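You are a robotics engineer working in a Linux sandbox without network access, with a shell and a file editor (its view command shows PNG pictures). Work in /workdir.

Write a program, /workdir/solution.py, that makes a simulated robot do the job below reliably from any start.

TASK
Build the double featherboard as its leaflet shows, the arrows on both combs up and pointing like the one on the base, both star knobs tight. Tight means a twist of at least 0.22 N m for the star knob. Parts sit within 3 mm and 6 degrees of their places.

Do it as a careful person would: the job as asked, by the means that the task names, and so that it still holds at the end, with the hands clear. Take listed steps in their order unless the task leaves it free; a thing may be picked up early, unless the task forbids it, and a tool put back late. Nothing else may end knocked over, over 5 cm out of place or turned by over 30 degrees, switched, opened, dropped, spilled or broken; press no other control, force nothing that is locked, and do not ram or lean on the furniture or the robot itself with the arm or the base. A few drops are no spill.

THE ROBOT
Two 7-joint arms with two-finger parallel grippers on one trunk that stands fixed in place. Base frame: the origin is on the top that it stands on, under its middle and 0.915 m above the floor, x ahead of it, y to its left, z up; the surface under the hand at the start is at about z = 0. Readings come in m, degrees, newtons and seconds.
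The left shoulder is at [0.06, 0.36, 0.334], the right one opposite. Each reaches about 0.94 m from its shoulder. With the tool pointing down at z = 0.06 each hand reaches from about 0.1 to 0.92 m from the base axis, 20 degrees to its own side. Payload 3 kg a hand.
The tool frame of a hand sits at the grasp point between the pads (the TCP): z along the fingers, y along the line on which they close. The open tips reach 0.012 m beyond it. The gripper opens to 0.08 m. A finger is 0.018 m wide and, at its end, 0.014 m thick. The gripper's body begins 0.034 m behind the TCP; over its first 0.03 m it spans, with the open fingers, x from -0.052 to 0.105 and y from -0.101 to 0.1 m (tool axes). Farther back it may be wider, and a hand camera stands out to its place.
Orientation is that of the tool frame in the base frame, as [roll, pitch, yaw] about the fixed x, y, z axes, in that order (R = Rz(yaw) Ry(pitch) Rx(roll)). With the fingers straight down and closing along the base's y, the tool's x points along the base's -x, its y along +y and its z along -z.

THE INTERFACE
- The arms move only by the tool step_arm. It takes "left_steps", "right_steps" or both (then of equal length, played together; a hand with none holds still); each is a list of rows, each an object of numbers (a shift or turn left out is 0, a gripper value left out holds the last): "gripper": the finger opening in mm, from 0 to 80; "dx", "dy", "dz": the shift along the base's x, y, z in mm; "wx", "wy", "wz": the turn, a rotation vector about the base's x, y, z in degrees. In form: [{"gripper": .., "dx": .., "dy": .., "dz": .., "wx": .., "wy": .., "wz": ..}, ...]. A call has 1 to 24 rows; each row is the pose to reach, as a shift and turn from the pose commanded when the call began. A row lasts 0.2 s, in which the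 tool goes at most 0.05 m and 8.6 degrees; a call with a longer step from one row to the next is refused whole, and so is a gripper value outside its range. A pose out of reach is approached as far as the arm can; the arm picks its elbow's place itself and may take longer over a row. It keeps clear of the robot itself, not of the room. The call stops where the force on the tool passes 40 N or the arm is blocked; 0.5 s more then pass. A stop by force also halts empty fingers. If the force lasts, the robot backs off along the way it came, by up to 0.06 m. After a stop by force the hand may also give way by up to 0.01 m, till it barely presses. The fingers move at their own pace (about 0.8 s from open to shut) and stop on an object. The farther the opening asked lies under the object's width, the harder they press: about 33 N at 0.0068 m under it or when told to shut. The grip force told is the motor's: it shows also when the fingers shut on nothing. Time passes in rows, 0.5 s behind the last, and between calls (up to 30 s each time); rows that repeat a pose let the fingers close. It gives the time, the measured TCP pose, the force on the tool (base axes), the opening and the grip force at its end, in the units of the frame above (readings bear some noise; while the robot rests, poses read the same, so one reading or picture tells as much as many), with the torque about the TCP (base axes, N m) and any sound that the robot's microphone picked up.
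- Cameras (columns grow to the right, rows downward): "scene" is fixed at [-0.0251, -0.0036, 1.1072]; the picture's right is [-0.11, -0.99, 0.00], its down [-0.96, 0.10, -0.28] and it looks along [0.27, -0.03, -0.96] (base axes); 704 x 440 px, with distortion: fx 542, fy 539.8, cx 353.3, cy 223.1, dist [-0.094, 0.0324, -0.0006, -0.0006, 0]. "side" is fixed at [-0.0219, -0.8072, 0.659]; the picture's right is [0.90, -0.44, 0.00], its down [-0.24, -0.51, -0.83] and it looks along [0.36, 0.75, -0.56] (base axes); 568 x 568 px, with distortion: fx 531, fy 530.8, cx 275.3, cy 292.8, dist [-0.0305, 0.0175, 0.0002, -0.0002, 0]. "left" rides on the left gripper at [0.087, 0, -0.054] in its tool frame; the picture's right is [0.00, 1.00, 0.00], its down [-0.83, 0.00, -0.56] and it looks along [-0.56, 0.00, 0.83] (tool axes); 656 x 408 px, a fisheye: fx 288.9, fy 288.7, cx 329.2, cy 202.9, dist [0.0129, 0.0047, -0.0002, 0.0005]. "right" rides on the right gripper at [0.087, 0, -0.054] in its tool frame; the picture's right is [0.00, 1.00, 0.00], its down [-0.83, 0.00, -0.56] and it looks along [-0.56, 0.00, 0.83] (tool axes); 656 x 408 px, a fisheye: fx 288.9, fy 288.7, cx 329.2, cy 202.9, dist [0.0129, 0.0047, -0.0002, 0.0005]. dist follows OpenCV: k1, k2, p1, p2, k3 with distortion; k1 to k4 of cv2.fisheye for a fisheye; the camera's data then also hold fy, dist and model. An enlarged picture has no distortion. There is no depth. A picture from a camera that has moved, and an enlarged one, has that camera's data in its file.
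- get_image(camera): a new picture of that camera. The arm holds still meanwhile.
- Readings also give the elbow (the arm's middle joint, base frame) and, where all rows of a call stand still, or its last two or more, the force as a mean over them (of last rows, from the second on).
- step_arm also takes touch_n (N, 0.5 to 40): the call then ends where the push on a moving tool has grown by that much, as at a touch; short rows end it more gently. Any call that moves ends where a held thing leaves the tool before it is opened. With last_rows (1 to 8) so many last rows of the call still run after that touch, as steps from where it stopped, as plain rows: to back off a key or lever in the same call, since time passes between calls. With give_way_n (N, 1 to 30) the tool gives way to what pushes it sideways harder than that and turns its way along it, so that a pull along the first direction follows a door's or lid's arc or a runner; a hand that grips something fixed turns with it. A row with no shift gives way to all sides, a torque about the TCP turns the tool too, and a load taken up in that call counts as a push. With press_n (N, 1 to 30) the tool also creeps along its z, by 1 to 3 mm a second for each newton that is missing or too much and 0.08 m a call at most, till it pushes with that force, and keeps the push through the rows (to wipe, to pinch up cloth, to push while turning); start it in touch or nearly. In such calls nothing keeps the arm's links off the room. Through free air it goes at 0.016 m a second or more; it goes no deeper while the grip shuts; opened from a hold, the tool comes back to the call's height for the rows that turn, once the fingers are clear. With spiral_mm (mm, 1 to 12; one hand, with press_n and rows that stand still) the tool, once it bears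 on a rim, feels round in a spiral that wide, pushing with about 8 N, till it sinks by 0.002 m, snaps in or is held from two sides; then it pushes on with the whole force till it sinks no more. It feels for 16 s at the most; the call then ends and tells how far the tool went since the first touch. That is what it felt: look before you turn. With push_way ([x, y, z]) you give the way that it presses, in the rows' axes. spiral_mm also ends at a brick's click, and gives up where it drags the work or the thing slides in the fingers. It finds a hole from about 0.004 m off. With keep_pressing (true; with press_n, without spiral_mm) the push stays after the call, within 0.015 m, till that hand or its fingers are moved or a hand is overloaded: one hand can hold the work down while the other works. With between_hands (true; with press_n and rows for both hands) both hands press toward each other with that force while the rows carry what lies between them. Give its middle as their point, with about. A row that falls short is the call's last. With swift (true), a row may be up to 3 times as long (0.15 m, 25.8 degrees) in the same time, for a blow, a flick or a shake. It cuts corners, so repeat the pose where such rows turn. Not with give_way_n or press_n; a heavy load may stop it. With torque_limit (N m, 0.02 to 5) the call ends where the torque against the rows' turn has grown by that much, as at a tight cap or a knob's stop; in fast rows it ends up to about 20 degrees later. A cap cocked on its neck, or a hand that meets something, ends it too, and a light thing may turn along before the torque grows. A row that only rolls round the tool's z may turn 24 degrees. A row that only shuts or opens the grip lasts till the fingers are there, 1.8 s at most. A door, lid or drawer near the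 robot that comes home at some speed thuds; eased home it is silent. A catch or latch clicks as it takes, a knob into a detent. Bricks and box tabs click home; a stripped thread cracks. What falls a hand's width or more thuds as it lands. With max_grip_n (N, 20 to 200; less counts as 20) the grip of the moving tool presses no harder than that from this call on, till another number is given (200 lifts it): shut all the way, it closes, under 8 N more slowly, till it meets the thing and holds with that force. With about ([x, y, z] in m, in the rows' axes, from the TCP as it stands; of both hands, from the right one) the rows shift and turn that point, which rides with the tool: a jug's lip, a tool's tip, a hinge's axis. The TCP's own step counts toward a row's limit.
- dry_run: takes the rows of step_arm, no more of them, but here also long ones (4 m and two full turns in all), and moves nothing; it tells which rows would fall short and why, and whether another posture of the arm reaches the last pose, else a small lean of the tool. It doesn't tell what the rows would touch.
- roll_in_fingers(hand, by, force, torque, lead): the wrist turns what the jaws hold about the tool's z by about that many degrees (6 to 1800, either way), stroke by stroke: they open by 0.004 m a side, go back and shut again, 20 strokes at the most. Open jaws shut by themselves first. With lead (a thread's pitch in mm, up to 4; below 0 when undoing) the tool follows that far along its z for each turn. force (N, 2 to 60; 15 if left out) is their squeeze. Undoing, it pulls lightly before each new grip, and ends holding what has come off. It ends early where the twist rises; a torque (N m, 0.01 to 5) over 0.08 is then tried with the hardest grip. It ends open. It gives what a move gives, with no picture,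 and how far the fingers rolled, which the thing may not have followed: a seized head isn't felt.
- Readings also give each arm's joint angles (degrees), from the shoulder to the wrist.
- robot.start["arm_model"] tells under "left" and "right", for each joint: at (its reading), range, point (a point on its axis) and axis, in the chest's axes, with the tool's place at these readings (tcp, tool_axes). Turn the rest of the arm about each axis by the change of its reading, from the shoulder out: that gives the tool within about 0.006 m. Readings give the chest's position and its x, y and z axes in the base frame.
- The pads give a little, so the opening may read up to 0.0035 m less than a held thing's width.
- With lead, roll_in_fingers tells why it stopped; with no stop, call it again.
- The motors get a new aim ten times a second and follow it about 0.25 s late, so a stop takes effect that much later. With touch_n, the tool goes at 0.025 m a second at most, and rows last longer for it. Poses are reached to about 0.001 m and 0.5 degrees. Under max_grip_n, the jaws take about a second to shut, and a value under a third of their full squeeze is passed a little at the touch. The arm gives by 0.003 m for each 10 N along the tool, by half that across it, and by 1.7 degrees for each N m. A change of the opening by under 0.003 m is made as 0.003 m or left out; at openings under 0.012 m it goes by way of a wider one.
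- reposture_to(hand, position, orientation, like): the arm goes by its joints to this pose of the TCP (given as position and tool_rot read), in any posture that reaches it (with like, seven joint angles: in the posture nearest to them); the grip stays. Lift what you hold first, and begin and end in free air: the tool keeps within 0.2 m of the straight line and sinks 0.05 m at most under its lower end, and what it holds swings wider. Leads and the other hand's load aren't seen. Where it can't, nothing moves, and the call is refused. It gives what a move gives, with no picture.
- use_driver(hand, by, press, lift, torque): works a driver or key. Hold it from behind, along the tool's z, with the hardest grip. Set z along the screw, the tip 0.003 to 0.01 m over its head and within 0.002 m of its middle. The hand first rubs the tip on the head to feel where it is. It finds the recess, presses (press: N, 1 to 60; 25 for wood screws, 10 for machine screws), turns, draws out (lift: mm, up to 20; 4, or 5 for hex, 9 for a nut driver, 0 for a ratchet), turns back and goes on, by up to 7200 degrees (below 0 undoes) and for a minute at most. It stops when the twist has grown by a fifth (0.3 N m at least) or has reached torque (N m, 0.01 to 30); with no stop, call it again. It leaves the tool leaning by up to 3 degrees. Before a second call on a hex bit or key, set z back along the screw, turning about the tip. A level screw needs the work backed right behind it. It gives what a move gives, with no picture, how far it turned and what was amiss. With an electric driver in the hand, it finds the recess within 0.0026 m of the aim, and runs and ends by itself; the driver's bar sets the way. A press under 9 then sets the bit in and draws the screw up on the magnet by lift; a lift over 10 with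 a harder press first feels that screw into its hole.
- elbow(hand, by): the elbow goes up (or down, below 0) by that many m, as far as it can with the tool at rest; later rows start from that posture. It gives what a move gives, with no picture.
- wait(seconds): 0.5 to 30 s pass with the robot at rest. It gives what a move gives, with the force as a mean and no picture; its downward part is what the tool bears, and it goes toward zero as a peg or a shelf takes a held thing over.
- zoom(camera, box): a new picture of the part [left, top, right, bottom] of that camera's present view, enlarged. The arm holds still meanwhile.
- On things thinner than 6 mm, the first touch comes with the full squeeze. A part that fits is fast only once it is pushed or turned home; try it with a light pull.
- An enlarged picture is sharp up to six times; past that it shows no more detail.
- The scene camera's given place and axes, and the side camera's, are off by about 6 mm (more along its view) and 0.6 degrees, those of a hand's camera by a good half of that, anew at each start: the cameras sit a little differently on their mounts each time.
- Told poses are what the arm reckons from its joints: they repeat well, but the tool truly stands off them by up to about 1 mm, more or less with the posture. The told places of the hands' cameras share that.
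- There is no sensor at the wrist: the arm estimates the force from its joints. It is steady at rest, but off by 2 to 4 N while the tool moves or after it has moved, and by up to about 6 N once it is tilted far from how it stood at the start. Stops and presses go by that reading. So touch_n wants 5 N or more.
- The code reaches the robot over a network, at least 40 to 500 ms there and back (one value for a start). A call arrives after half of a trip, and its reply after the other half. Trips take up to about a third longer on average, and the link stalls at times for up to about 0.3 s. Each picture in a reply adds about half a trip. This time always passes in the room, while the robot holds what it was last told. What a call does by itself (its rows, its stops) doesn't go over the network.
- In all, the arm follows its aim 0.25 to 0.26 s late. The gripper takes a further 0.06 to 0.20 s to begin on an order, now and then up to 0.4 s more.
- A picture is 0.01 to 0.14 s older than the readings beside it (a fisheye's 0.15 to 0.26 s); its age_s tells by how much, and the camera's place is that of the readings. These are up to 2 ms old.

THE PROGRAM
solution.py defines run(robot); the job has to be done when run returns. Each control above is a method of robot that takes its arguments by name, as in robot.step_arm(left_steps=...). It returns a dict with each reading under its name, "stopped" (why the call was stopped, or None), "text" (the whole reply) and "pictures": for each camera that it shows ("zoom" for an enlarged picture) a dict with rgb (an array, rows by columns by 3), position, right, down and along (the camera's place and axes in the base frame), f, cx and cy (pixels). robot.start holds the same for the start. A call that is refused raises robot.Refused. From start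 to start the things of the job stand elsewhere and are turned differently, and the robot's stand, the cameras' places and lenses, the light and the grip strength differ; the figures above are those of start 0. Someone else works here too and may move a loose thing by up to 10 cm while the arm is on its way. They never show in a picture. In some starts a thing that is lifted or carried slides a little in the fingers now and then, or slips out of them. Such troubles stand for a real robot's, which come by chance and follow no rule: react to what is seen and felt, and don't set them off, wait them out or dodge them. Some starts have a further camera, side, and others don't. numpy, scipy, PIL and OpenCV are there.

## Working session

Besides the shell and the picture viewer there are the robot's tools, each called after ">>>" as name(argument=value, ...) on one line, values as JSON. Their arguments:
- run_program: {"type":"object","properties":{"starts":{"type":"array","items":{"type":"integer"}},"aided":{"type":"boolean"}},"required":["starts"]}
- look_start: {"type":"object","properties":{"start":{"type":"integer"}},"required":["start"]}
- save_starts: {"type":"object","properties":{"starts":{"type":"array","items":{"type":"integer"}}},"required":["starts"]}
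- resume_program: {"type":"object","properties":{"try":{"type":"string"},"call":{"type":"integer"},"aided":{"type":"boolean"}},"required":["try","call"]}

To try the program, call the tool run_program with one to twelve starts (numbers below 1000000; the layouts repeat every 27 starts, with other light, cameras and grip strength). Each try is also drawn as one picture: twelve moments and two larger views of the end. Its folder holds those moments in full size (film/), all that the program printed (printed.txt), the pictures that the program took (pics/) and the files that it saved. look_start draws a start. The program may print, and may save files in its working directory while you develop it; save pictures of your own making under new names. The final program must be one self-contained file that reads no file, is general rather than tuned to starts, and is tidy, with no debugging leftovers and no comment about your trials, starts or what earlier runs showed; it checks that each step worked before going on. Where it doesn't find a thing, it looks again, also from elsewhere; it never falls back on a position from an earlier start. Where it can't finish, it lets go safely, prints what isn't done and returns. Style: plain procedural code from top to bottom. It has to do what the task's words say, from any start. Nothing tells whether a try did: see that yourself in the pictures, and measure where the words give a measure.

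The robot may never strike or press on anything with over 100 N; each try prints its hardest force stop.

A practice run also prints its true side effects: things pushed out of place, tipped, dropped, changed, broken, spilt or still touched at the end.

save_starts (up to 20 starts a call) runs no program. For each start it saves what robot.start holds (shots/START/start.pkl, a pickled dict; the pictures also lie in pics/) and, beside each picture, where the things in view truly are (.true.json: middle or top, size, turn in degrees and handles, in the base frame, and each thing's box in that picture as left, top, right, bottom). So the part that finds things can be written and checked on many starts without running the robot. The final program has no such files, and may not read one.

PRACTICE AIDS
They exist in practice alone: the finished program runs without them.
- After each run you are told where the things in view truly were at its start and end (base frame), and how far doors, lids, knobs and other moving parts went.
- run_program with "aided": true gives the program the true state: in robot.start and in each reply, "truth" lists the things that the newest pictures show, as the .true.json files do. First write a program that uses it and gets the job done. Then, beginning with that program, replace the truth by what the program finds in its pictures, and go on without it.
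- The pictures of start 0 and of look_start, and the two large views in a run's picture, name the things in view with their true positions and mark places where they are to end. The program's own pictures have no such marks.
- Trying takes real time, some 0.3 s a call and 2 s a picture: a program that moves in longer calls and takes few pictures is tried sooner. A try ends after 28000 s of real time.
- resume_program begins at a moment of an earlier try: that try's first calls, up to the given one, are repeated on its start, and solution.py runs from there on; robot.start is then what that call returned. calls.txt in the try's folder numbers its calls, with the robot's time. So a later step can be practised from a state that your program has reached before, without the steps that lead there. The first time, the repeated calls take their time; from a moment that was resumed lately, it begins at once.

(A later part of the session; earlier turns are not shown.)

```bash
cd /workdir && wc -l src/* && cat build.py && cat src/a_head.py src/a_zdbg.py src/b_arm.py
```

```text
  102 src/a_head.py
   11 src/a_zdbg.py
  388 src/b_arm.py
  121 src/c_shapes.py
  247 src/d_see.py
   44 src/e_room.py
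   58 src/f_look.py
  260 src/g_find.py
  225 src/h_plan.py
  150 src/i_hand.py
  218 src/j_fit.py
  152 src/k_run.py
 1976 total
import glob,sys
def build(extra='',out='/workdir/solution.py',final=False):
    s=''.join(open(f).read() for f in sorted(glob.glob('/workdir/src/[a-y]_*.py')))
    if final: s=''.join(l for l in s.splitlines(True) if '#DBG' not in l)
    s=s.rstrip('\n')+'\n'
    open(out,'w').write(s+('\n\n'+extra if extra else ''))
if __name__=='__main__':
    if sys.argv[1:]==['final']: build(final=True)
    else: build(open(sys.argv[1]).read() if len(sys.argv)>1 else '')
    build('','/workdir/core.py')
"""Builds the double featherboard: comb, two spacers, comb, two washers, two star knobs."""
import itertools
from types import SimpleNamespace as Record

import cv2
import numpy as np
from scipy import ndimage
from scipy.spatial.transform import Rotation

HANDS = ("left", "right")
UP = np.array([0.0, 0.0, 1.0])

# What the program knows at the moment: the robot, its last reply and the things it has seen.
now = Record()


class Trouble(Exception):
    """A step did not go as planned."""


class Refusal(Trouble):
    """The robot did not take a call."""


class DeadEnd(Exception):
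    """The job cannot be finished."""


# ---------------------------------------------------------------- geometry

def turn(axis, degrees):
    return Rotation.from_rotvec(unit(axis) * np.radians(degrees)).as_matrix()


def unit(v):
    v = np.asarray(v, float)
    return v / np.maximum(np.linalg.norm(v, axis=-1, keepdims=True), 1e-12)


def pose(position=(0, 0, 0), axes=np.eye(3)):
    T = np.eye(4)
    T[:3, :3], T[:3, 3] = axes, position
    return T


def inverse(T):
    return pose(-T[:3, :3].T @ T[:3, 3], T[:3, :3].T)


def apply(T, points):
    return np.asarray(points, float) @ T[:3, :3].T + T[:3, 3]


def shifted(T, by):
    return pose(T[:3, 3] + by, T[:3, :3])


def nudge(step):
    """The pose for a small step: three shifts, then a rotation vector in radians."""
    return pose(step[:3], Rotation.from_rotvec(step[3:]).as_matrix())


def angle(a, b):
    return np.degrees(np.arccos(np.clip(unit(a) @ unit(b), -1, 1)))


def heading(v):
    return np.degrees(np.arctan2(v[1], v[0]))


def turn_between(a, b):
    """By how many degrees two poses are turned against each other."""
    return np.degrees(Rotation.from_matrix(a[:3, :3] @ b[:3, :3].T).magnitude())


def is_close(a, b):
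    return np.linalg.norm(a[:3, 3] - b[:3, 3]) < 0.03 and turn_between(a, b) < 32


def upright(axes):
    """These axes, turned by the shortest way till their z points up."""
    return turn(np.cross(axes[:, 2], UP) + [1e-9, 0, 0], angle(axes[:, 2], UP)) @ axes


def tool_axes(yaw, lean=0.0):
    """Fingers down. At yaw 0 the camera is on the robot's side; a lean above 0 lowers it."""
    return turn(UP, yaw) @ np.diag([-1.0, 1.0, -1.0]) @ turn([0, 1, 0], -lean)


def block(centre, size, axes=np.eye(3)):
    return pose(centre, axes), np.asarray(size, float) / 2


def distance_to_blocks(points, blocks):
    """For each point, its distance to the nearest block (below 0 inside one)."""
    least = np.full(points.shape[:-1], 9.0)
    for T, half in blocks:
        d = np.abs((points - T[:3, 3]) @ T[:3, :3]) - half
        outside = np.sqrt((np.maximum(d, 0) ** 2).sum(-1))
        least = np.minimum(least, outside + np.minimum(d.max(-1), 0))
    return least

import sys, time, pickle  #DBG
np.set_printoptions(precision=4, suppress=True, linewidth=200)  #DBG
def dbg(*a):  #DBG
    print(f"[{now.reply['time_s']:.0f}]", *[np.round(x, 4 if np.abs(x).max() < 0.7 and x.size == 3 and False else (1 if np.abs(x).max() > 0.7 else 4)) if isinstance(x, np.ndarray) else x for x in a])  #DBG
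def draw(view, items, name):  #DBG
    now.drawn = getattr(now, 'drawn', 0) + 1  #DBG
    im = np.clip(255 * (view.image / np.percentile(view.image, 99.5)) ** 0.8, 0, 255).astype(np.uint8)[:, :, ::-1].copy()  #DBG
    for kind, T, others in items:  #DBG
        for u in visible_edges(view, kind, T, others)[1]: cv2.circle(im, tuple(u.round().astype(int)), 1, (0, 0, 255), -1)  #DBG
    cv2.imwrite(f"v{now.drawn:03d}_{now.reply['time_s']:.0f}_{name}.jpg", im)  #DBG
    pickle.dump(dict(picture=view.picture, items=items, mount=now.mount, board=now.board, things=now.things, fitted=now.fitted, held=now.held, colour=now.board_colour, reply={k: v for k, v in now.reply.items() if k != 'pictures'}, centre=on_plane(view, [view.half, view.half], middle_of(items[0][0], items[0][1]), view.T[:3, 2]), reach=view.half * view.grain, grain=view.grain), open(f"v{now.drawn:03d}_{now.reply['time_s']:.0f}_{name}.pkl", 'wb'))  #DBG

# ---------------------------------------------------------------- the arms

SHOULDER = {"left": np.array([0.06, 0.36, 0.334]), "right": np.array([0.06, -0.36, 0.334])}
MIRROR = {"left": -1.0, "right": 1.0}
JOINT_LOW = np.array([-164.0, -99, -164, 6, -164, -33, -209])
JOINT_HIGH = np.array([164.0, 99, 164, 174, 164, 179, 119])
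JOINT_WEIGHT = np.array([1.0, 1.0, 0.8, 1.0, 0.7, 0.7, 0.3])
UPPER_ARM = np.array([0.0825, 0, 0.316])
FOREARM = np.array([-0.0825, 0, 0.384])
WRIST = np.array([-0.088, 0, 0.207])
FINGERTIP, WIDEST = 0.012, 0.08

# Balls that cover the links: frame, x, y, z, radius. The first six stay near the shoulder.
LINK_BALLS = np.array(
    [[0, 0, y, 0, 0.07] for y in (-0.065, 0.065)]
    + [[1, 0, 0, z, 0.07] for z in (0.06, 0.13, 0.2)] + [[1, 0.03, 0, 0.26, 0.075]]
    + [[2, 0, y, 0, 0.068] for y in (-0.055, 0.055)]
    + [[2, -0.05, 0, 0.05, 0.08], [2, -0.0825, 0, 0.11, 0.07], [2, -0.0825, 0, 0.17, 0.07]]
    + [[3, 0, y, z, 0.055] for y in (-0.06, 0.06) for z in (-0.15, -0.075, 0)]
    + [[4, 0, 0, 0, 0.06], [4, -0.045, 0, 0, 0.06], [4, -0.088, 0, -0.025, 0.058], [4, -0.088, 0, 0.03, 0.058]])
PALM = np.array([[0, 0, -0.125, 0.048]])


def hand_balls(opening):
    """Balls that cover the gripper, in the tool frame: x, y, z, radius."""
    balls = [[0, 0, -0.125, 0.048], [0.05, 0, -0.085, 0.012], [-0.041, 0, -0.072, 0.017]]
    balls += [[0.092, y, -0.066, 0.017] for y in (-0.007, 0.007)]
    balls += [[x, y, -0.05, 0.005] for x in (-0.048, -0.035) for y in (-0.012, 0, 0.012)]
    balls += [[x, y, -0.125, 0.024] for x in (-0.02, 0.02) for y in (-0.068, 0.068)]
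    balls += [[0, y, z, r] for y in (-0.072, -0.036, 0, 0.036, 0.072) for z, r in ((-0.085, 0.03), (-0.06, 0.027))]
    balls += [[x, y, -0.043, 0.009] for x in (-0.011, 0.011) for y in np.linspace(-0.092, 0.092, 11)]
    for side in (-1, 1):
        balls += [[x, side * (opening / 2 + y), z, 0.003] for x in (-0.006, 0.006)
                  for y in (0.003, 0.011) for z in (-0.003, FINGERTIP - 0.003)]
        balls += [[0, side * (opening / 2 + 0.013), -0.012, 0.009], [0, side * (opening / 2 + 0.018), -0.026, 0.011]]
    return np.array(balls)


def about_z(a):
    c, s, o = np.cos(a), np.sin(a), np.zeros_like(a)
    return np.stack([c, -s, o, s, c, o, o, o, o + 1], -1).reshape(-1, 3, 3)


def about_y(a):
    c, s, o = np.cos(a), np.sin(a), np.zeros_like(a)
    return np.stack([c, o, s, o, o + 1, o, -s, o, c], -1).reshape(-1, 3, 3)


def link_frames(hand, postures):
    """Origins and axes of shoulder, upper arm, elbow, forearm, wrist and tool for each posture."""
    q, m = np.radians(np.atleast_2d(postures)), MIRROR[hand]
    R0 = about_z(m * q[:, 0])
    R1 = R0 @ about_y(q[:, 1]) @ about_z(m * q[:, 2])
    R2 = R1 @ about_y(q[:, 3])
    R3 = R2 @ about_z(m * q[:, 4])
    R4 = R3 @ about_y(q[:, 5])
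    R5 = R4 @ about_z(m * q[:, 6])
    shoulder = np.tile(SHOULDER[hand], (len(q), 1))
    elbow = shoulder + R1 @ UPPER_ARM
    wrist = elbow + R2 @ FOREARM
    return (np.stack([shoulder, shoulder, elbow, wrist, wrist, wrist + R4 @ WRIST], 1),
            np.stack([R0, R1, R2, R3, R4, R5], 1))


def tool_at(hand, posture):
    origins, axes = link_frames(hand, posture)
    return pose(origins[0, 5], axes[0, 5])


def postures_for(hand, T, margin=3.0, step=1.5):
    """All postures that put the tool at T, solved in closed form for each angle of the last joint."""
    m = MIRROR[hand]
    q7 = np.radians(np.arange(JOINT_LOW[6], JOINT_HIGH[6], step))
    R4 = T[:3, :3] @ about_z(-m * q7)
    reach = T[:3, 3] - R4 @ WRIST - SHOULDER[hand]
    a, b = np.linalg.norm(UPPER_ARM), np.linalg.norm(FOREARM)
    bend = ((reach ** 2).sum(1) - a * a - b * b) / (2 * a * b)
    q4 = np.arccos(np.clip(bend, -1, 1)) + np.arcsin(UPPER_ARM[0] / a) - np.arcsin(FOREARM[0] / b)
    in_forearm = about_y(-q4) @ UPPER_ARM + FOREARM
    in_wrist = np.einsum("nji,nj->ni", R4, reach)
    sine = -in_wrist[:, 1] / in_forearm[:, 0]
    ok = (np.abs(bend) < 0.97) & (np.abs(sine) < 1)
    q7, q4, in_forearm, in_wrist, sine, R4 = (v[ok] for v in (q7, q4, in_forearm, in_wrist, sine, R4))
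    found = []
    for q5 in (np.arcsin(sine), np.pi - np.arcsin(sine)):
        q6 = np.arctan2(np.cos(q5) * in_forearm[:, 0], in_forearm[:, 2]) - np.arctan2(in_wrist[:, 0], in_wrist[:, 2])
        R1 = R4 @ about_y(-q6) @ about_z(-q5) @ about_y(-q4)
        for s in (1, -1):
            q1 = np.arctan2(s * R1[:, 1, 2], s * R1[:, 0, 2])
            q2 = s * np.arccos(np.clip(R1[:, 2, 2], -1, 1))
            q3 = np.arctan2(s * R1[:, 2, 1], -s * R1[:, 2, 0])
            found.append(np.stack([m * q1, q2, m * q3, q4, m * q5, q6, q7], 1))
    middle = (JOINT_LOW + JOINT_HIGH) / 2
    q = (np.degrees(np.concatenate(found)) - middle + 180) % 360 - 180 + middle
    return q[((q > JOINT_LOW + margin) & (q < JOINT_HIGH - margin)).all(1)]


def arm_balls(hand, postures, tool_balls):
    """Centres (posture, ball, xyz) and radii of the balls on the links, then of those on the tool."""
    origins, axes = link_frames(hand, postures)
    balls = np.vstack([LINK_BALLS, np.c_[np.full(len(tool_balls), 5), tool_balls]])
    frame = balls[:, 0].astype(int)
    return origins[:, frame] + np.einsum("nbij,bj->nbi", axes[:, frame], balls[:, 1:4]), balls[:, 4]


def other(hand):
    return HANDS[1 - HANDS.index(hand)]


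def column_gap(hand, points):
    """Distance from points to the column that carries an arm."""
    aside = np.linalg.norm(points[..., :2] - SHOULDER[hand][:2], axis=-1)
    radius = np.interp(points[..., 2], [0.02, 0.06, 0.14, 0.25], [0.085, 0.068, 0.06, 0.07])
    return np.hypot(np.maximum(aside - radius, 0), np.maximum(points[..., 2] - 0.35, 0))


def ball_gaps(centres, their_centres, their_radii):
    """For each centre, its distance to the nearest of those balls."""
    square = (centres ** 2).sum(-1)[..., None] + (their_centres ** 2).sum(-1) - 2 * centres @ their_centres.T
    return (np.sqrt(np.maximum(square, 0)) - their_radii).min(-1)


def arm_cover(hand, posture):
    """Centres and radii of the balls that cover an arm in that posture, with its hand as it is."""
    centres, radii = arm_balls(hand, posture, tool_cover(hand))
    return centres[0], radii


def arm_clearance(hand, postures, tool_balls, blocks, other_arm=None):
    """For each posture, the room that its links and that its tool have, as two arrays."""
    centres, radii = arm_balls(hand, postures, tool_balls)
    gap = np.minimum(distance_to_blocks(centres, blocks), column_gap(other(hand), centres))
    n = len(LINK_BALLS)
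    gap[:, 11:] = np.minimum(gap[:, 11:], column_gap(hand, centres[:, 11:]))
    if other_arm is not None:
        gap = np.minimum(gap, ball_gaps(centres, *other_arm))
    own = np.linalg.norm(centres[:, n:, None] - centres[:, None, :6], axis=-1) - radii[:6]
    gap[:, n:] = np.minimum(gap[:, n:], own.min(-1))
    gap -= radii
    return gap[:, :n].min(1), gap[:, n:].min(1)


def tool_clearance(poses, tool_balls, blocks):
    """For each pose, the room that the tool has there."""
    centres = np.array([apply(T, tool_balls[:, :3]) for T in poses])
    gap = np.minimum(distance_to_blocks(centres, blocks), np.minimum(*(column_gap(hand, centres) for hand in HANDS)))
    return (gap - tool_balls[:, 3]).min(1)


def posture_cost(hand, postures):
    """Low for easy postures: the elbow high, the wrist unflipped, the joints far from their limits."""
    slack = np.minimum(postures - JOINT_LOW, JOINT_HIGH - postures)
    elbow = link_frames(hand, postures)[0][:, 2]
    return (4 * np.maximum(0, 15 - slack).sum(1) + 600 * np.maximum(0, 0.58 - elbow[:, 2])
            + 0.25 * np.abs(postures[:, [0, 2, 4]]).sum(1))


def joint_distance(a, b):
    return np.linalg.norm((a - b) * JOINT_WEIGHT, axis=-1)


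def best_posture(hand, stations, blocks, near, other_arm=None):
    """The easiest posture at the first pose from which the arm can go on through the further ones.

    Returns its cost and the posture, or None if there is none.
    """
    chain = [postures_for(hand, stations[0])]
    for T in stations[1:]:
        further = postures_for(hand, T, margin=2.0)
        if not len(further) or not len(chain[0]):
            return None
        apart = joint_distance(chain[-1][:, None], further[None])
        chain.append(further[apart.argmin(1)])
        chain = [q[apart.min(1) < 40] for q in chain]
    if not len(chain[0]):
        return None
    reluctance = 2.0 if is_close(tool_at(hand, near), stations[0]) else 0.4
    cost = np.mean([posture_cost(hand, q) for q in chain], 0) + reluctance * joint_distance(chain[0], near)
    order = np.argsort(cost)
    for batch in (order[:24:4], order[24::8]):
        if len(batch):
            links, wrist = arm_clearance(hand, np.concatenate([q[batch] for q in chain]), PALM, blocks, other_arm)
            room = np.minimum(links, wrist + 0.01).reshape(len(chain), -1).min(0)
            total = np.where(room > 0.012, cost[batch] + 2000 * np.maximum(0, 0.04 - room), np.inf)
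            if np.isfinite(total.min()):
                return total.min(), chain[0][batch[total.argmin()]]
    return None


# ---------------------------------------------------------------- moving

def command(name, **arguments):
    """Calls the robot and sees to it that the hands still have what they held. Returns why it stopped early, or None."""
    try:
        now.reply = getattr(now.robot, name)(**arguments)
    except now.robot.Refused as refusal:
        raise Refusal(f"{name} was refused: {refusal}")
    if now.reply['time_s'] > 2000: raise SystemExit('too long')  #DBG
    if now.reply['stopped'] and 'as much as was asked' not in now.reply['stopped']: dbg('STOP', name, now.reply['stopped'][:150])  #DBG
    for hand, grip in now.held.items():
        if grip and opening(hand) < grip.width - 0.007:
            now.held[hand], now.spot = None, apply(tool(hand) @ grip.T, SHAPES[grip.kind].middle)
            raise Trouble(f"a {grip.kind} slipped out of the {hand} hand")
    return now.reply["stopped"]


def play(hand, rows, **options):
    """Plays rows with one hand. Returns why they stopped early, or None."""
    return command("step_arm", **{hand + "_steps": rows}, **options)


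def joints(hand):
    return np.array(now.reply[hand + "_joint angles"], float)


def tool(hand):
    axes = Rotation.from_euler("xyz", now.reply[hand + "_tool_rot"], degrees=True).as_matrix()
    return pose(now.reply[hand + "_position"], axes)


def opening(hand):
    return now.reply[hand + "_opening"]


def twist(hand):
    return now.reply[hand + "_torque"][2]


def cover_with(grip):
    cover = SHAPES[grip.kind].balls
    return np.vstack([hand_balls(grip.width), np.c_[apply(grip.T, cover[:, :3]), cover[:, 3]]])


def tool_cover(hand):
    """Balls that cover the gripper and what it holds."""
    return cover_with(now.held[hand]) if now.held[hand] else hand_balls(opening(hand))


def leg_is_free(hand, a, b, balls, blocks, other_arm, ends):
    """Whether the straight way between two postures is clear; near the ends it may be as tight as there."""
    way = np.linspace(a, b, int(joint_distance(a, b) / 2.5) + 3)
    links, tool_gap = arm_clearance(hand, way, balls, blocks, other_arm)
    tcp = link_frames(hand, way)[0][:, 5]
    need_links, need_tool = np.full(len(way), 0.015), np.full(len(way), 0.025)
    for posture, link_room, tool_room in ends:
        away = joint_distance(way, posture)
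        need_links = np.minimum(need_links, link_room - 0.003 + 0.0002 * away)
        need_tool = np.minimum(need_tool, tool_room - 0.002 + 0.0004 * away)
    return (links > need_links).all() and (tool_gap > need_tool).all() and tcp[:, 2].max() < 0.62


def raised(hand, posture, by):
    options = postures_for(hand, shifted(tool_at(hand, posture), by))
    return options[[joint_distance(options, posture).argmin()]] if len(options) else np.empty((0, 7))


def plan_way(hand, goal):
    """Postures that lead from the present one to the goal, found by growing a tree from each end."""
    start, around = joints(hand), (tool_cover(hand), obstacles(), arm_cover(other(hand), joints(other(hand))))
    ends = [(q, *(gap[0] for gap in arm_clearance(hand, q, *around))) for q in (start, goal)]
    if min(ends[1][1:]) < 0.002:
        raise Trouble(f"the {hand} arm has no room where it is to go")

    def free(a, b):
        return leg_is_free(hand, a, b, *around, ends)

    if free(start, goal):
        return [goal]
    trees = [[[start]], [[goal]]]
    tries = [(side, q) for lift in (0.05, 0.1, 0.18) for side in (0, 1) for q in raised(hand, trees[side][0][0], lift * UP)]
    for k in range(400):
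        spread = (12 + k / 8) / JOINT_WEIGHT ** 0.5
        q = start + (goal - start) * now.random.random() + now.random.normal(size=7) * spread
        tries.append((k % 2, np.clip(q, JOINT_LOW + 5, JOINT_HIGH - 5)))
    for side, q in tries:
        if min(gap[0] for gap in arm_clearance(hand, q, *around)) < 0.015:
            continue
        branch = min(trees[side], key=lambda way: joint_distance(way[-1], q))
        if not free(branch[-1], q):
            continue
        trees[side].append(branch + [q])
        for meeting in sorted(trees[1 - side], key=lambda way: joint_distance(way[-1], q))[:3]:
            if free(q, meeting[-1]):
                way = (branch + [q] + meeting[::-1])[::1 - 2 * side]
                short = [0]
                while short[-1] < len(way) - 1:
                    i = short[-1]
                    short.append(next(j for j in range(len(way) - 1, i, -1) if j == i + 1 or free(way[i], way[j])))
                return [way[i] for i in short[1:]]
    raise Trouble(f"the {hand} arm finds no clear way")


def split_leg(hand, a, b):
    """Cuts a leg into pieces in which the tool stays near the straight line and hardly sinks."""
    tcp = link_frames(hand, np.linspace(a, b, 11))[0][:, 5]
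    stray = np.linalg.norm(tcp - np.linspace(tcp[0], tcp[-1], 11), axis=1).max()
    sink = min(tcp[0, 2], tcp[-1, 2]) - tcp[:, 2].min()
    if stray < 0.1 and sink < 0.025:
        return [b]
    return split_leg(hand, a, (a + b) / 2) + split_leg(hand, (a + b) / 2, b)


def reposture(hand, posture):
    """Goes by the joints to a posture; a way that the robot refuses as a whole is taken in halves."""
    T, start = tool_at(hand, posture), joints(hand)
    angles = Rotation.from_matrix(T[:3, :3]).as_euler("xyz", degrees=True)
    try:
        stopped = command("reposture_to", hand=hand, position=T[:3, 3].tolist(), orientation=angles.tolist(), like=posture.tolist())
    except Refusal:
        if joint_distance(start, posture) < 12:
            raise
        reposture(hand, (start + posture) / 2)
        reposture(hand, posture)
    else:
        if stopped:
            raise Trouble(stopped)


def follow_way(hand, posture):
    if joint_distance(joints(hand), posture) > 1:
        for goal in plan_way(hand, posture):
            for q in split_leg(hand, joints(hand), goal):
                reposture(hand, q)


def arms_gap(hand, way, other_posture):
    """How near an arm that goes through these postures comes to the other one."""
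    centres, radii = arm_balls(hand, way, tool_cover(hand))
    return (ball_gaps(centres, *arm_cover(other(hand), other_posture)) - radii).min()


def park(hand, others_way=None):
    """Puts the hand high up on its own side, clear of the postures that the other arm is to go through."""
    blocks, side, options = obstacles(), -MIRROR[hand], []
    way = joints(other(hand)) if others_way is None else others_way
    for z, y, x in itertools.product((0.36, 0.5), (0.42, 0.54, 0.66, 0.33), (0.42, 0.33)):
        T = pose([x, side * y, z], tool_axes(side * 60 * (y > 0.6)))
        found = tool_clearance([T], tool_cover(hand), blocks)[0] > 0.03 and best_posture(hand, [T], blocks, joints(hand))
        if found:
            options.append((arms_gap(other(hand), way, found[1]), found[1]))
            if options[-1][0] > 0.08:
                break
    if not options:
        raise Trouble(f"there is no room to park the {hand} arm")
    follow_way(hand, max(options, key=lambda option: option[0])[1])


def travel(hand, posture):
    """Takes the arm through free air to a posture; the other arm makes room if it holds nothing."""
    way = np.linspace(joints(hand), posture, 12)
    if not now.held[other(hand)] and arms_gap(hand, way, joints(other(hand))) < 0.07:
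        park(other(hand), way)
    follow_way(hand, posture)


def slide(hand, T, stride=0.02, rest=0, **options):
    """Moves the tool to T on a straight line. Returns why it stopped early, or None."""
    while True:
        here = tool(hand)
        shift = T[:3, 3] - here[:3, 3]
        spin = Rotation.from_matrix(T[:3, :3] @ here[:3, :3].T).as_rotvec(degrees=True)
        count = int(max(np.linalg.norm(shift) / stride, np.linalg.norm(spin) / 6)) + 1
        shares = [min(1.0, k / count) for k in range(1, count + rest + 1)][:24]
        rows = [dict(zip(("dx", "dy", "dz", "wx", "wy", "wz"), (np.r_[1000 * shift, spin] * s).tolist())) for s in shares]
        stopped = play(hand, rows, **options)
        if stopped or count <= 24:
            return stopped


def glide(hand, T, **options):
    """Moves the tool to T on a straight line on which nothing should stop it."""
    stopped = slide(hand, T, **options)
    if stopped:
        raise Trouble(stopped)


def roll(hand, degrees):
    """Turns a hand that points down about its own axis, anticlockwise as seen from above."""
    count = int(abs(degrees) / 20) + 1
    stopped = play(hand, [{"wz": float(degrees * k / count)} for k in range(1, count + 1)])
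    if stopped:
        raise Trouble(stopped)


def set_grip(hand, width):
    if width == 0 or abs(min(width, WIDEST) - opening(hand)) > 0.002:
        play(hand, [{"gripper": 1000 * float(min(width, WIDEST))}])
```

```bash
cd /workdir && cat src/c_shapes.py src/d_see.py
```

```text
# ---------------------------------------------------------------- the parts
# A shape is a table of edge points: place, direction, the normals of the two faces that meet
# there, and whether the edge is sharp (a smooth one shows only on the outline). Sizes in mm.

def edge_rows(a, b, normal_1, normal_2, sharp, spacing):
    count = max(1, round(np.linalg.norm(b - a) / spacing))
    places = a + (b - a) * ((np.arange(count) + 0.5) / count)[:, None]
    return np.c_[places / 1000, np.tile(np.r_[unit(b - a), normal_1, normal_2, sharp], (count, 1))]


def loft(rings, spacing, sharp_rings=None):
    """Edges of a solid given by anticlockwise polygons (z, corners), from the bottom up."""
    rings = [np.c_[corners, np.full(len(corners), z)] for z, corners in rings]
    sides = [unit(np.cross(np.roll(low, -1, 0) - low, high - low)) for low, high in zip(rings, rings[1:])]
    faces = [np.tile(-UP, (len(rings[0]), 1))] + sides + [np.tile(UP, (len(rings[0]), 1))]
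    rows = []
    for k, ring in enumerate(rings):
        for i in range(len(ring)):
            sharp = sharp_rings is None or k in sharp_rings
            rows.append(edge_rows(ring[i], ring[(i + 1) % len(ring)], faces[k][i], faces[k + 1][i], sharp, spacing))
            if k < len(sides):
                corner = sides[k][i - 1] @ sides[k][i] < 0.6
                rows.append(edge_rows(ring[i], rings[k + 1][i], sides[k][i - 1], sides[k][i], corner, spacing))
    return np.vstack(rows)


def marking(corners, z, facing, spacing, closed=True):
    """Edges of a figure on a flat face: a printed arrow, or the rim of a hole."""
    ring = np.c_[corners, np.full(len(corners), z)]
    pairs = zip(ring if closed else ring[:-1], np.roll(ring, -1, 0))
    return np.vstack([edge_rows(a, b, facing * UP, facing * UP, True, spacing) for a, b in pairs])


def circle(radius, count=48, lobes=0.0, y=0.0):
    a = 2 * np.pi * np.arange(count) / count
    return (radius + lobes * np.cos(6 * a))[:, None] * np.c_[np.cos(a), np.sin(a)] + [0, y]


def rectangle(x0, x1, y0, y1):
    return np.array([[x0, y0], [x1, y0], [x1, y1], [x0, y1]], float)


def arrow(x, length, head=17.5, width=7.0, shaft=2.0):
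    tail, neck = length / 2, head - length / 2
    return np.array([[-shaft, tail], [-shaft, neck], [-width, neck], [0, -tail], [width, neck], [shaft, neck], [shaft, tail]]) + [x, 0]


def mm_block(x0, x1, y0, y1, z0, z1):
    low, high = np.array([x0, y0, z0]) / 1000, np.array([x1, y1, z1]) / 1000
    return block((low + high) / 2, high - low)


def shape(edges, middle, slabs=(), rounds=(), blocks=None, balls=()):
    """Slabs and rounds (y, radius, lobes, z0, z1) hide edges; the arms avoid the blocks; balls cover it when held."""
    edges, middle = np.vstack(edges), np.array(middle) / 1000
    return Record(edges=edges, middle=middle, radius=np.linalg.norm(edges[:, :3] - middle, axis=1).max(),
                                 slabs=slabs, rounds=np.array(rounds, float) / 1000, blocks=blocks or slabs,
                                 balls=np.array(balls, float) / 1000)


STUD_Y, STUD_TOP, PLATE, COMB, SPACER, WASHER, KNOB = 0.045, 0.079, 0.016, 0.014, 0.020, 0.002, 0.024


BASE_ARROW = marking(arrow(-43.1, 46.3, 17.7, 7.15, 2.05), 16, 1, 1.5)


def base_shape():
    """Its origin lies on the board midway between the studs; its arrow points along -y."""
    edges = [loft([(0, rectangle(-60, 14, -84.3, 84.3)), (15, rectangle(-60, 14, -84.3, 84.3)),
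                   (16, rectangle(-59, 13, -83.3, 83.3))], 3, sharp_rings=[]), BASE_ARROW]
    edges += [loft([(16, circle(3.95, 24, y=y)), (76.9, circle(3.95, 24, y=y)), (78.8, circle(2.5, 24, y=y))], 2, [])
              for y in (-45, 45)]
    plate = mm_block(-60, 14, -84.3, 84.3, 0, 16)
    return shape(edges, [-23, 0, 16], [plate], [[y, 4, 0, 0, 78] for y in (-45, 45)],
                 [plate] + [mm_block(-4, 4, y - 4, y + 4, 0, 79) for y in (-45, 45)])


def comb_shape():
    """Its origin lies on the plain face midway between the slots; feathers along +x, arrow along -y."""
    outline = np.array([[-13.5, -75], [13.5, -75], [13.5, -61.5], [42.5, -76.5], [42.5, 60], [13.5, 75], [-13.5, 75]])
    edges = [loft([(0, outline), (14, outline)], 3)]
    edges += [marking(rectangle(-8, 8, y - 4.6, y + 4.6), z, facing, 1.5) for y in (-45, 45) for z, facing in ((0, -1), (14, 1))]
    edges.append(marking(arrow(0.4, 46.2), 14, 1, 1.5))
    balls = [[x, y, 7, 9] for x in (-5, 14.5, 34) for y in np.linspace(-68, 68, 7)]
    return shape(edges, [14.5, 0, 7], [mm_block(-13.5, 13.5, -75, 75, 0, 14), mm_block(13.5, 42.5, -62, 60, 0, 14)],
                 blocks=[mm_block(-13.5, 42.5, -76.5, 75, 0, 14)], balls=balls)


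def ring_shape(radius, bore, height):
    edges = [loft([(0, circle(radius)), (height, circle(radius))], 1.5),
             marking(circle(bore, 24), 0, -1, 1.5), marking(circle(bore, 24), height, 1, 1.5)]
    return shape(edges, [0, 0, height / 2], rounds=[[0, radius, 0, 0, height]],
                 blocks=[mm_block(-radius, radius, -radius, radius, 0, height)], balls=[[0, 0, height / 2, radius]])


def knob_shape():
    """Its origin lies at the mouth of its thread; one lobe points along +x."""
    rim, inset = circle(17.9, 72, 2.15), circle(16.0, 72, 2.1)
    edges = [loft([(12, inset), (13.2, rim), (21.9, rim), (24, inset)], 1.5, [0, 3]),
             loft([(0, circle(9.6)), (12, circle(9.6))], 1.5, [0]), marking(circle(4.0, 24), 0, -1, 1.5)]
    return shape(edges, [0, 0, 12], rounds=[[0, 9.6, 0, 0, 12], [0, 17.6, 2.15, 13, 23]],
                 blocks=[mm_block(-19, 19, -19, 19, 0, 24)], balls=[[0, 0, 15, 19]])


def board_shape():
    outline = rectangle(-155, 155, -380, 380)
    return shape([loft([(0, outline), (12, outline)], 5)], [0, 0, 12], [mm_block(-155, 155, -380, 380, 0, 12)])


def pads_shape():
    """The edges of the dark finger pads, fully open, as the hand's camera sees them. Its origin is the TCP."""
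    lines = np.array([[[8.7, 42, 10.7], [8.7, 48.5, 10.7]], [[8.7, 49.8, 9], [8.7, 49.9, -3]],
                      [[7, 48.7, -4.7], [-6.5, 48.7, -4.7]], [[-8.6, 48, -4.7], [-8.6, 42, -4.7]]])
    facing = unit([1, 0, -1])
    return shape([edge_rows(a * [1, s, 1], b * [1, s, 1], facing, facing, True, 0.6) for a, b in lines for s in (-1, 1)], [0, 0, 0])


SHAPES = {"base": base_shape(), "comb": comb_shape(), "spacer": ring_shape(11, 4.5, 20),
          "washer": ring_shape(12, 4.4, 2), "knob": knob_shape(), "board": board_shape(), "pads": pads_shape()}


# ---------------------------------------------------------------- pictures

def camera_pose(picture):
    """Where the camera truly is: the told place, mended by what is known of its mount."""
    u, _, vt = np.linalg.svd(np.array([picture["right"], picture["down"], picture["along"]], float).T)
    return pose(picture["position"], u @ vt) @ now.mount[picture["camera"]]


def through_lens(picture, points):
    """Pixels of points given in the camera's frame."""
    x, y, z = np.moveaxis(points, -1, 0)
    if picture.get("model") == "fisheye":
        k, r = picture["dist"], np.hypot(x, y) + 1e-12
        t = np.arctan2(r, z)
        scale = t * (1 + k[0] * t ** 2 + k[1] * t ** 4 + k[2] * t ** 6 + k[3] * t ** 8) / r
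        a, b = x * scale, y * scale
    else:
        a, b = x / np.maximum(z, 1e-6), y / np.maximum(z, 1e-6)
        if "dist" in picture:
            k1, k2, p1, p2, k3 = picture["dist"]
            r2 = np.minimum(a * a + b * b, 2.0)
            scale = 1 + k1 * r2 + k2 * r2 ** 2 + k3 * r2 ** 3
            a, b = a * scale + 2 * p1 * a * b + p2 * (r2 + 2 * a * a), b * scale + p1 * (r2 + 2 * b * b) + 2 * p2 * a * b
    return np.stack([picture["f"] * a + picture["cx"], picture.get("fy", picture["f"]) * b + picture["cy"]], -1)


def pixels(picture, points):
    return through_lens(picture, apply(inverse(camera_pose(picture)), points))


def sample(image, uv):
    uv = uv.astype(np.float32)
    return cv2.remap(image, uv[..., 0], uv[..., 1], cv2.INTER_LINEAR, borderMode=cv2.BORDER_REPLICATE)


def in_picture(picture, uv, border=3):
    height, width = picture["rgb"].shape[:2]
    inside = ((uv > border) & (uv < np.array([width, height]) - border - 1)).all(-1)
    if picture.get("model") == "fisheye":
        inside &= np.hypot(uv[..., 0] - picture["cx"], uv[..., 1] - picture["cy"]) < 1.08 * picture["f"]
    return inside


def make_view(picture, centre, reach, grain, level=False):
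    """What lies within reach of centre, redrawn as by a plain camera with pixels of that grain (m) there.

    That camera is aimed at centre; for a level view it looks straight down, so that the scale is the same all over.
    """
    C = camera_pose(picture)
    z = -UP if level else unit(centre - C[:3, 3])
    x = unit(np.cross(-np.eye(3)[0] if level else C[:3, 1], z))
    aim = np.array([x, np.cross(z, x), z]).T
    target, half = (centre - C[:3, 3]) @ aim / grain, int(reach / grain)
    across = np.arange(-half, half + 1.0)
    rays = np.stack(np.broadcast_arrays(across[None], across[:, None], 0.0), -1) + target
    uv = through_lens(picture, rays @ aim.T @ C[:3, :3])
    stretch = np.linalg.norm(uv[half, half + 1] - uv[half, half])
    image = cv2.GaussianBlur(picture["rgb"].astype(np.float32), (0, 0), max(0.6, 0.8 * stretch))
    image, valid = sample(image, uv), in_picture(picture, uv)
    dx, dy = (cv2.Sobel(image, -1, *d, scale=1 / 8) for d in ((1, 0), (0, 1)))
    energy = (dx * dx + dy * dy).sum(-1)
    noise = np.sqrt(np.percentile(energy[valid], 40)) + 0.05 if valid.any() else 1.0
    field = np.stack([(dx * dx - dy * dy).sum(-1), 2 * (dx * dy).sum(-1)], -1) / (energy + (4 * noise) ** 2)[..., None]
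    field = (field * valid[..., None]).astype(np.float32)
    return Record(picture=picture, T=pose(C[:3, 3], aim), f=target[2], origin=half - target[:2], half=half,
                                 grain=grain, image=image, valid=valid, free=valid.copy(), noise=noise, field=field,
                                 soft=cv2.GaussianBlur(field, (0, 0), 0.8))


def view_pixels(view, points):
    inside = apply(inverse(view.T), points)
    return view.f * inside[..., :2] / inside[..., 2:] + view.origin


def view_rays(view, uv):
    return np.concatenate([uv - view.origin, np.full_like(uv[..., :1], view.f)], -1) @ view.T[:3, :3].T


def on_plane(view, uv, point, normal=UP):
    """Where the rays of these pixels meet the plane through that point."""
    rays = view_rays(view, np.asarray(uv, float))
    return view.T[:3, 3] + rays * ((point - view.T[:3, 3]) @ normal) / (rays @ normal)[..., None]


# ---------------------------------------------------------------- fitting shapes to pictures

def behind_blocks(points, eye, blocks, grow):
    """Which points have a block between themselves and the eye."""
    if not len(blocks):
        return np.zeros(len(points), bool)
    T, half = (np.array(column) for column in zip(*blocks))
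    start, half = (points - T[:, None, :3, 3]) @ T[:, :3, :3], half[:, None] + grow
    way = (eye - points) @ T[:, :3, :3] + 1e-12
    near, far = (-half - start) / way, (half - start) / way
    enter, leave = np.minimum(near, far).max(-1), np.maximum(near, far).min(-1)
    return ((enter < leave) & (leave > 0) & (enter < 1)).any(0)


def behind_shape(points, eye, kind, T, grow):
    """Which points are hidden by a part at pose T."""
    form = SHAPES[kind]
    points, eye = apply(inverse(T), points), apply(inverse(T), eye)
    hidden = behind_blocks(points, eye, form.slabs, grow)
    way = eye - points + 1e-12
    for y, radius, lobes, z0, z1 in form.rounds:
        ends = np.sort((np.array([z0 - grow, z1 + grow]) - points[:, 2:]) / way[:, 2:], 1)
        nearest = -((points[:, :2] - [0, y]) * way[:, :2]).sum(1) / (way[:, :2] ** 2).sum(1)
        span = (radius + lobes) / np.linalg.norm(way[:, :2], axis=1)
        enter = np.maximum(np.maximum(ends[:, 0], 0), nearest - span)
        leave = np.minimum(ends[:, 1], nearest + span)
        on_way = points[:, None, :2] - [0, y] + np.linspace(enter, leave, 9).T[..., None] * way[:, None, :2]
        rim = radius + grow + lobes * np.cos(6 * np.arctan2(on_way[..., 1], on_way[..., 0]))
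        hidden |= (enter < leave) & (np.linalg.norm(on_way, axis=-1) < rim).any(1)
    return hidden


def in_view(view, uv):
    at = np.clip(uv.round().astype(int), 0, 2 * view.half)
    return (np.abs(uv - view.half) < view.half - 3).all(1) & view.valid[at[:, 1], at[:, 0]]


def uncovered(view, points, kind, T, others):
    """Which of these points on a part are hidden neither by the hands nor by other parts."""
    eye = view.T[:3, 3]
    clear = ~behind_blocks(points, eye, in_the_way(view.picture["hiders"], eye, T, kind), 0.0)
    for thing in others:
        if in_the_way(blocks_of([thing]), eye, T, kind):
            clear &= ~behind_shape(points, eye, thing.kind, thing.T, -0.0002)
    return clear


def visible_edges(view, kind, T, others=()):
    """The edge points of a part that this view shows: places, pixels, normals in the picture, the share not hidden."""
    edges, eye = SHAPES[kind].edges, view.T[:3, 3]
    towards = apply(inverse(T), eye) - edges[:, :3]
    front_1, front_2 = (towards * edges[:, 6:9]).sum(1) > 0, (towards * edges[:, 9:12]).sum(1) > 0
    rows = np.flatnonzero((front_1 != front_2) | (front_1 & (edges[:, 12] > 0)))
    points = apply(T, edges[rows, :3])
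    uv = view_pixels(view, points)
    along = view_pixels(view, points + 1e-4 * edges[rows, 3:6] @ T[:3, :3].T) - uv
    shown = in_view(view, uv) & (np.linalg.norm(along, axis=1) > 0.3e-4 / view.grain)
    shown = np.flatnonzero(shown & ~behind_shape(points, eye, kind, T, -0.0004))
    shown = shown[np.unique(uv[shown].round().astype(int) // 3 @ [1, 9999], return_index=True)[1]]
    for part in riders(kind, T):
        shown = shown[~behind_shape(points[shown], eye, part.kind, part.T, 0.0005)]
    whole, shown = len(shown), shown[uncovered(view, points[shown], kind, T, others)]
    return points[shown], uv[shown], unit(along[shown][:, ::-1] * [1, -1]), len(shown) / max(whole, 1)


def in_the_way(blocks, eye, T, kind):
    """Those of the blocks that may stand between the eye and a part."""
    middle = middle_of(kind, T)
    return blocks if behind_blocks(middle[None], eye, blocks, SHAPES[kind].radius)[0] else []


def doubled(normals):
    return np.c_[normals[:, 0] ** 2 - normals[:, 1] ** 2, 2 * normals[:, 0] * normals[:, 1]]


def edge_offsets(view, kind, T, search, others=()):
    """For each visible edge point: its place, the way across it, how far off the picture's edge is, a weight."""
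    points, uv, normals, share = visible_edges(view, kind, T, others)
    if len(points) < 6:
        return np.zeros((0, 3)), np.zeros((0, 3)), np.zeros(0), np.zeros(0), 0.0
    steps = np.arange(-search - 2, search + 2.1, 0.5)
    lines = uv[:, None] + steps[None, :, None] * normals[:, None]
    beside = (normals[:, ::-1] * [1, -1])[:, None]
    strips = [sample(view.image, lines + k * beside) for k in (-1.5, 0, 1.5)]
    profile = sum(strips) / 3
    across = np.linalg.norm(profile[:, 2:] - profile[:, :-2], axis=-1)
    lengthwise = np.linalg.norm(strips[2] - strips[0], axis=-1)[:, 1:-1] / 3
    steps = steps[1:-1]
    peak = (across[:, 1:-1] >= across[:, :-2]) & (across[:, 1:-1] > across[:, 2:])
    quality = across ** 2 / (across ** 2 + 9 * lengthwise ** 2 + (3 * view.noise) ** 2 + (0.012 * profile[:, 1:-1, 1]) ** 2)
    merit = (quality * across ** 0.3 * np.exp(-(steps / search) ** 2))[:, 1:-1] * peak
    i, k = np.arange(len(points)), merit.argmax(1) + 1
    before, top, after = across[i, k - 1], across[i, k], across[i, k + 1]
    offset = steps[k] + 0.25 * np.clip((after - before) / np.maximum(2 * top - before - after, 1e-6), -1, 1)
    depth = (points - view.T[:3, 3]) @ view.T[:3, 2]
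    way = np.c_[normals, -((uv - view.origin) * normals).sum(1) / view.f] @ view.T[:3, :3].T
    return points, way, offset * depth / view.f, quality[i, k] * peak.any(1), share


def support(view, kind, T, others=()):
    """How well the picture bears out a part's edges, from 0 to 1, going by the direction in which it does so least."""
    _, ways, offsets, weights, share = edge_offsets(view, kind, T, 2.0, others)
    if len(offsets) < 20:
        return 0.0
    ways = unit(ways @ view.T[:3, :2]) @ circle(1, 12)[:6].T
    borne = (weights * np.exp(-(offsets / (1.3 * view.grain)) ** 2)) @ ways ** 2 / (ways ** 2).sum(0)
    return borne.min() * min(1.0, share / 0.35, len(offsets) / (70 if kind in LARGE else 20))


def edge_equations(view, kind, T, search, others):
    points, way, offsets, weights, _ = edge_offsets(view, kind, T, search, others)
    weights = weights / (1 + (offsets / (0.35 * search * view.grain)) ** 2) ** 2 / (2 * view.grain) ** 2
    return points, way, offsets, weights


def refine(views, kind, T, slack, frame=np.eye(3), searches=(6, 4, 3, 2, 2), others=(), anchor=None):
    """Moves a part's pose till its edges lie on the pictures' edges.

    slack says how far it may stray from the anchor pose: three shifts (mm), three turns (degrees), in the frame's axes.
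    """
    anchor = T if anchor is None else anchor
    stiffness = np.diag(np.r_[np.array(slack[:3]) / 1000, np.radians(slack[3:])] ** -2.0)
    for search in searches:
        middle = middle_of(kind, T)
        strayed = np.r_[(middle - middle_of(kind, anchor)) @ frame,
                        Rotation.from_matrix(T[:3, :3] @ anchor[:3, :3].T).as_rotvec() @ frame]
        H, b = stiffness.copy(), -stiffness @ strayed
        for view in views:
            points, way, offsets, weights = edge_equations(view, kind, T, search, others)
            J = np.c_[way @ frame, np.cross(points - middle, way) @ frame]
            H, b = H + J.T @ (J * weights[:, None]), b + J.T @ (weights * offsets)
        step = np.linalg.solve(H, b)
        T = pose(middle) @ nudge(np.r_[frame @ step[:3], frame @ step[3:]]) @ pose(-middle) @ T
    return T


def middle_of(kind, T):
    return apply(T, SHAPES[kind].middle)


def slide_match(view, kind, T, within, others=(), normal=UP, landmarks=()):
    """Slides a part's outline over the view, together with those of the landmarks that are fitted on it.

    Returns the best match and the pose, moved in a plane, that gives it.
    """
    _, uv, normals, share = visible_edges(view, kind, T, others)
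    if len(uv) < 15 or share < 0.2:
        return 0.0, T
    for part in landmarks:
        _, more_uv, more_normals, _ = visible_edges(view, part.kind, T @ part.T, others)
        uv, normals = np.vstack([uv, more_uv]), np.vstack([normals, more_normals])
    span = int(within / view.grain)
    at = uv.round().astype(int)
    low = at.min(0)
    stencil = np.zeros((*(at.max(0) - low + 1)[::-1], 2), np.float32)
    np.add.at(stencil, (at[:, 1] - low[1], at[:, 0] - low[0]), doubled(normals) / len(uv))
    corner = np.maximum(low - span, 0)
    region = view.soft[corner[1]:low[1] + stencil.shape[0] + span, corner[0]:low[0] + stencil.shape[1] + span]
    _, best, _, where = cv2.minMaxLoc(cv2.matchTemplate(region, stencil, cv2.TM_CCORR))
    middle = middle_of(kind, T)
    return best, shifted(T, on_plane(view, view_pixels(view, middle) + corner + where - low, middle, normal) - middle)
```

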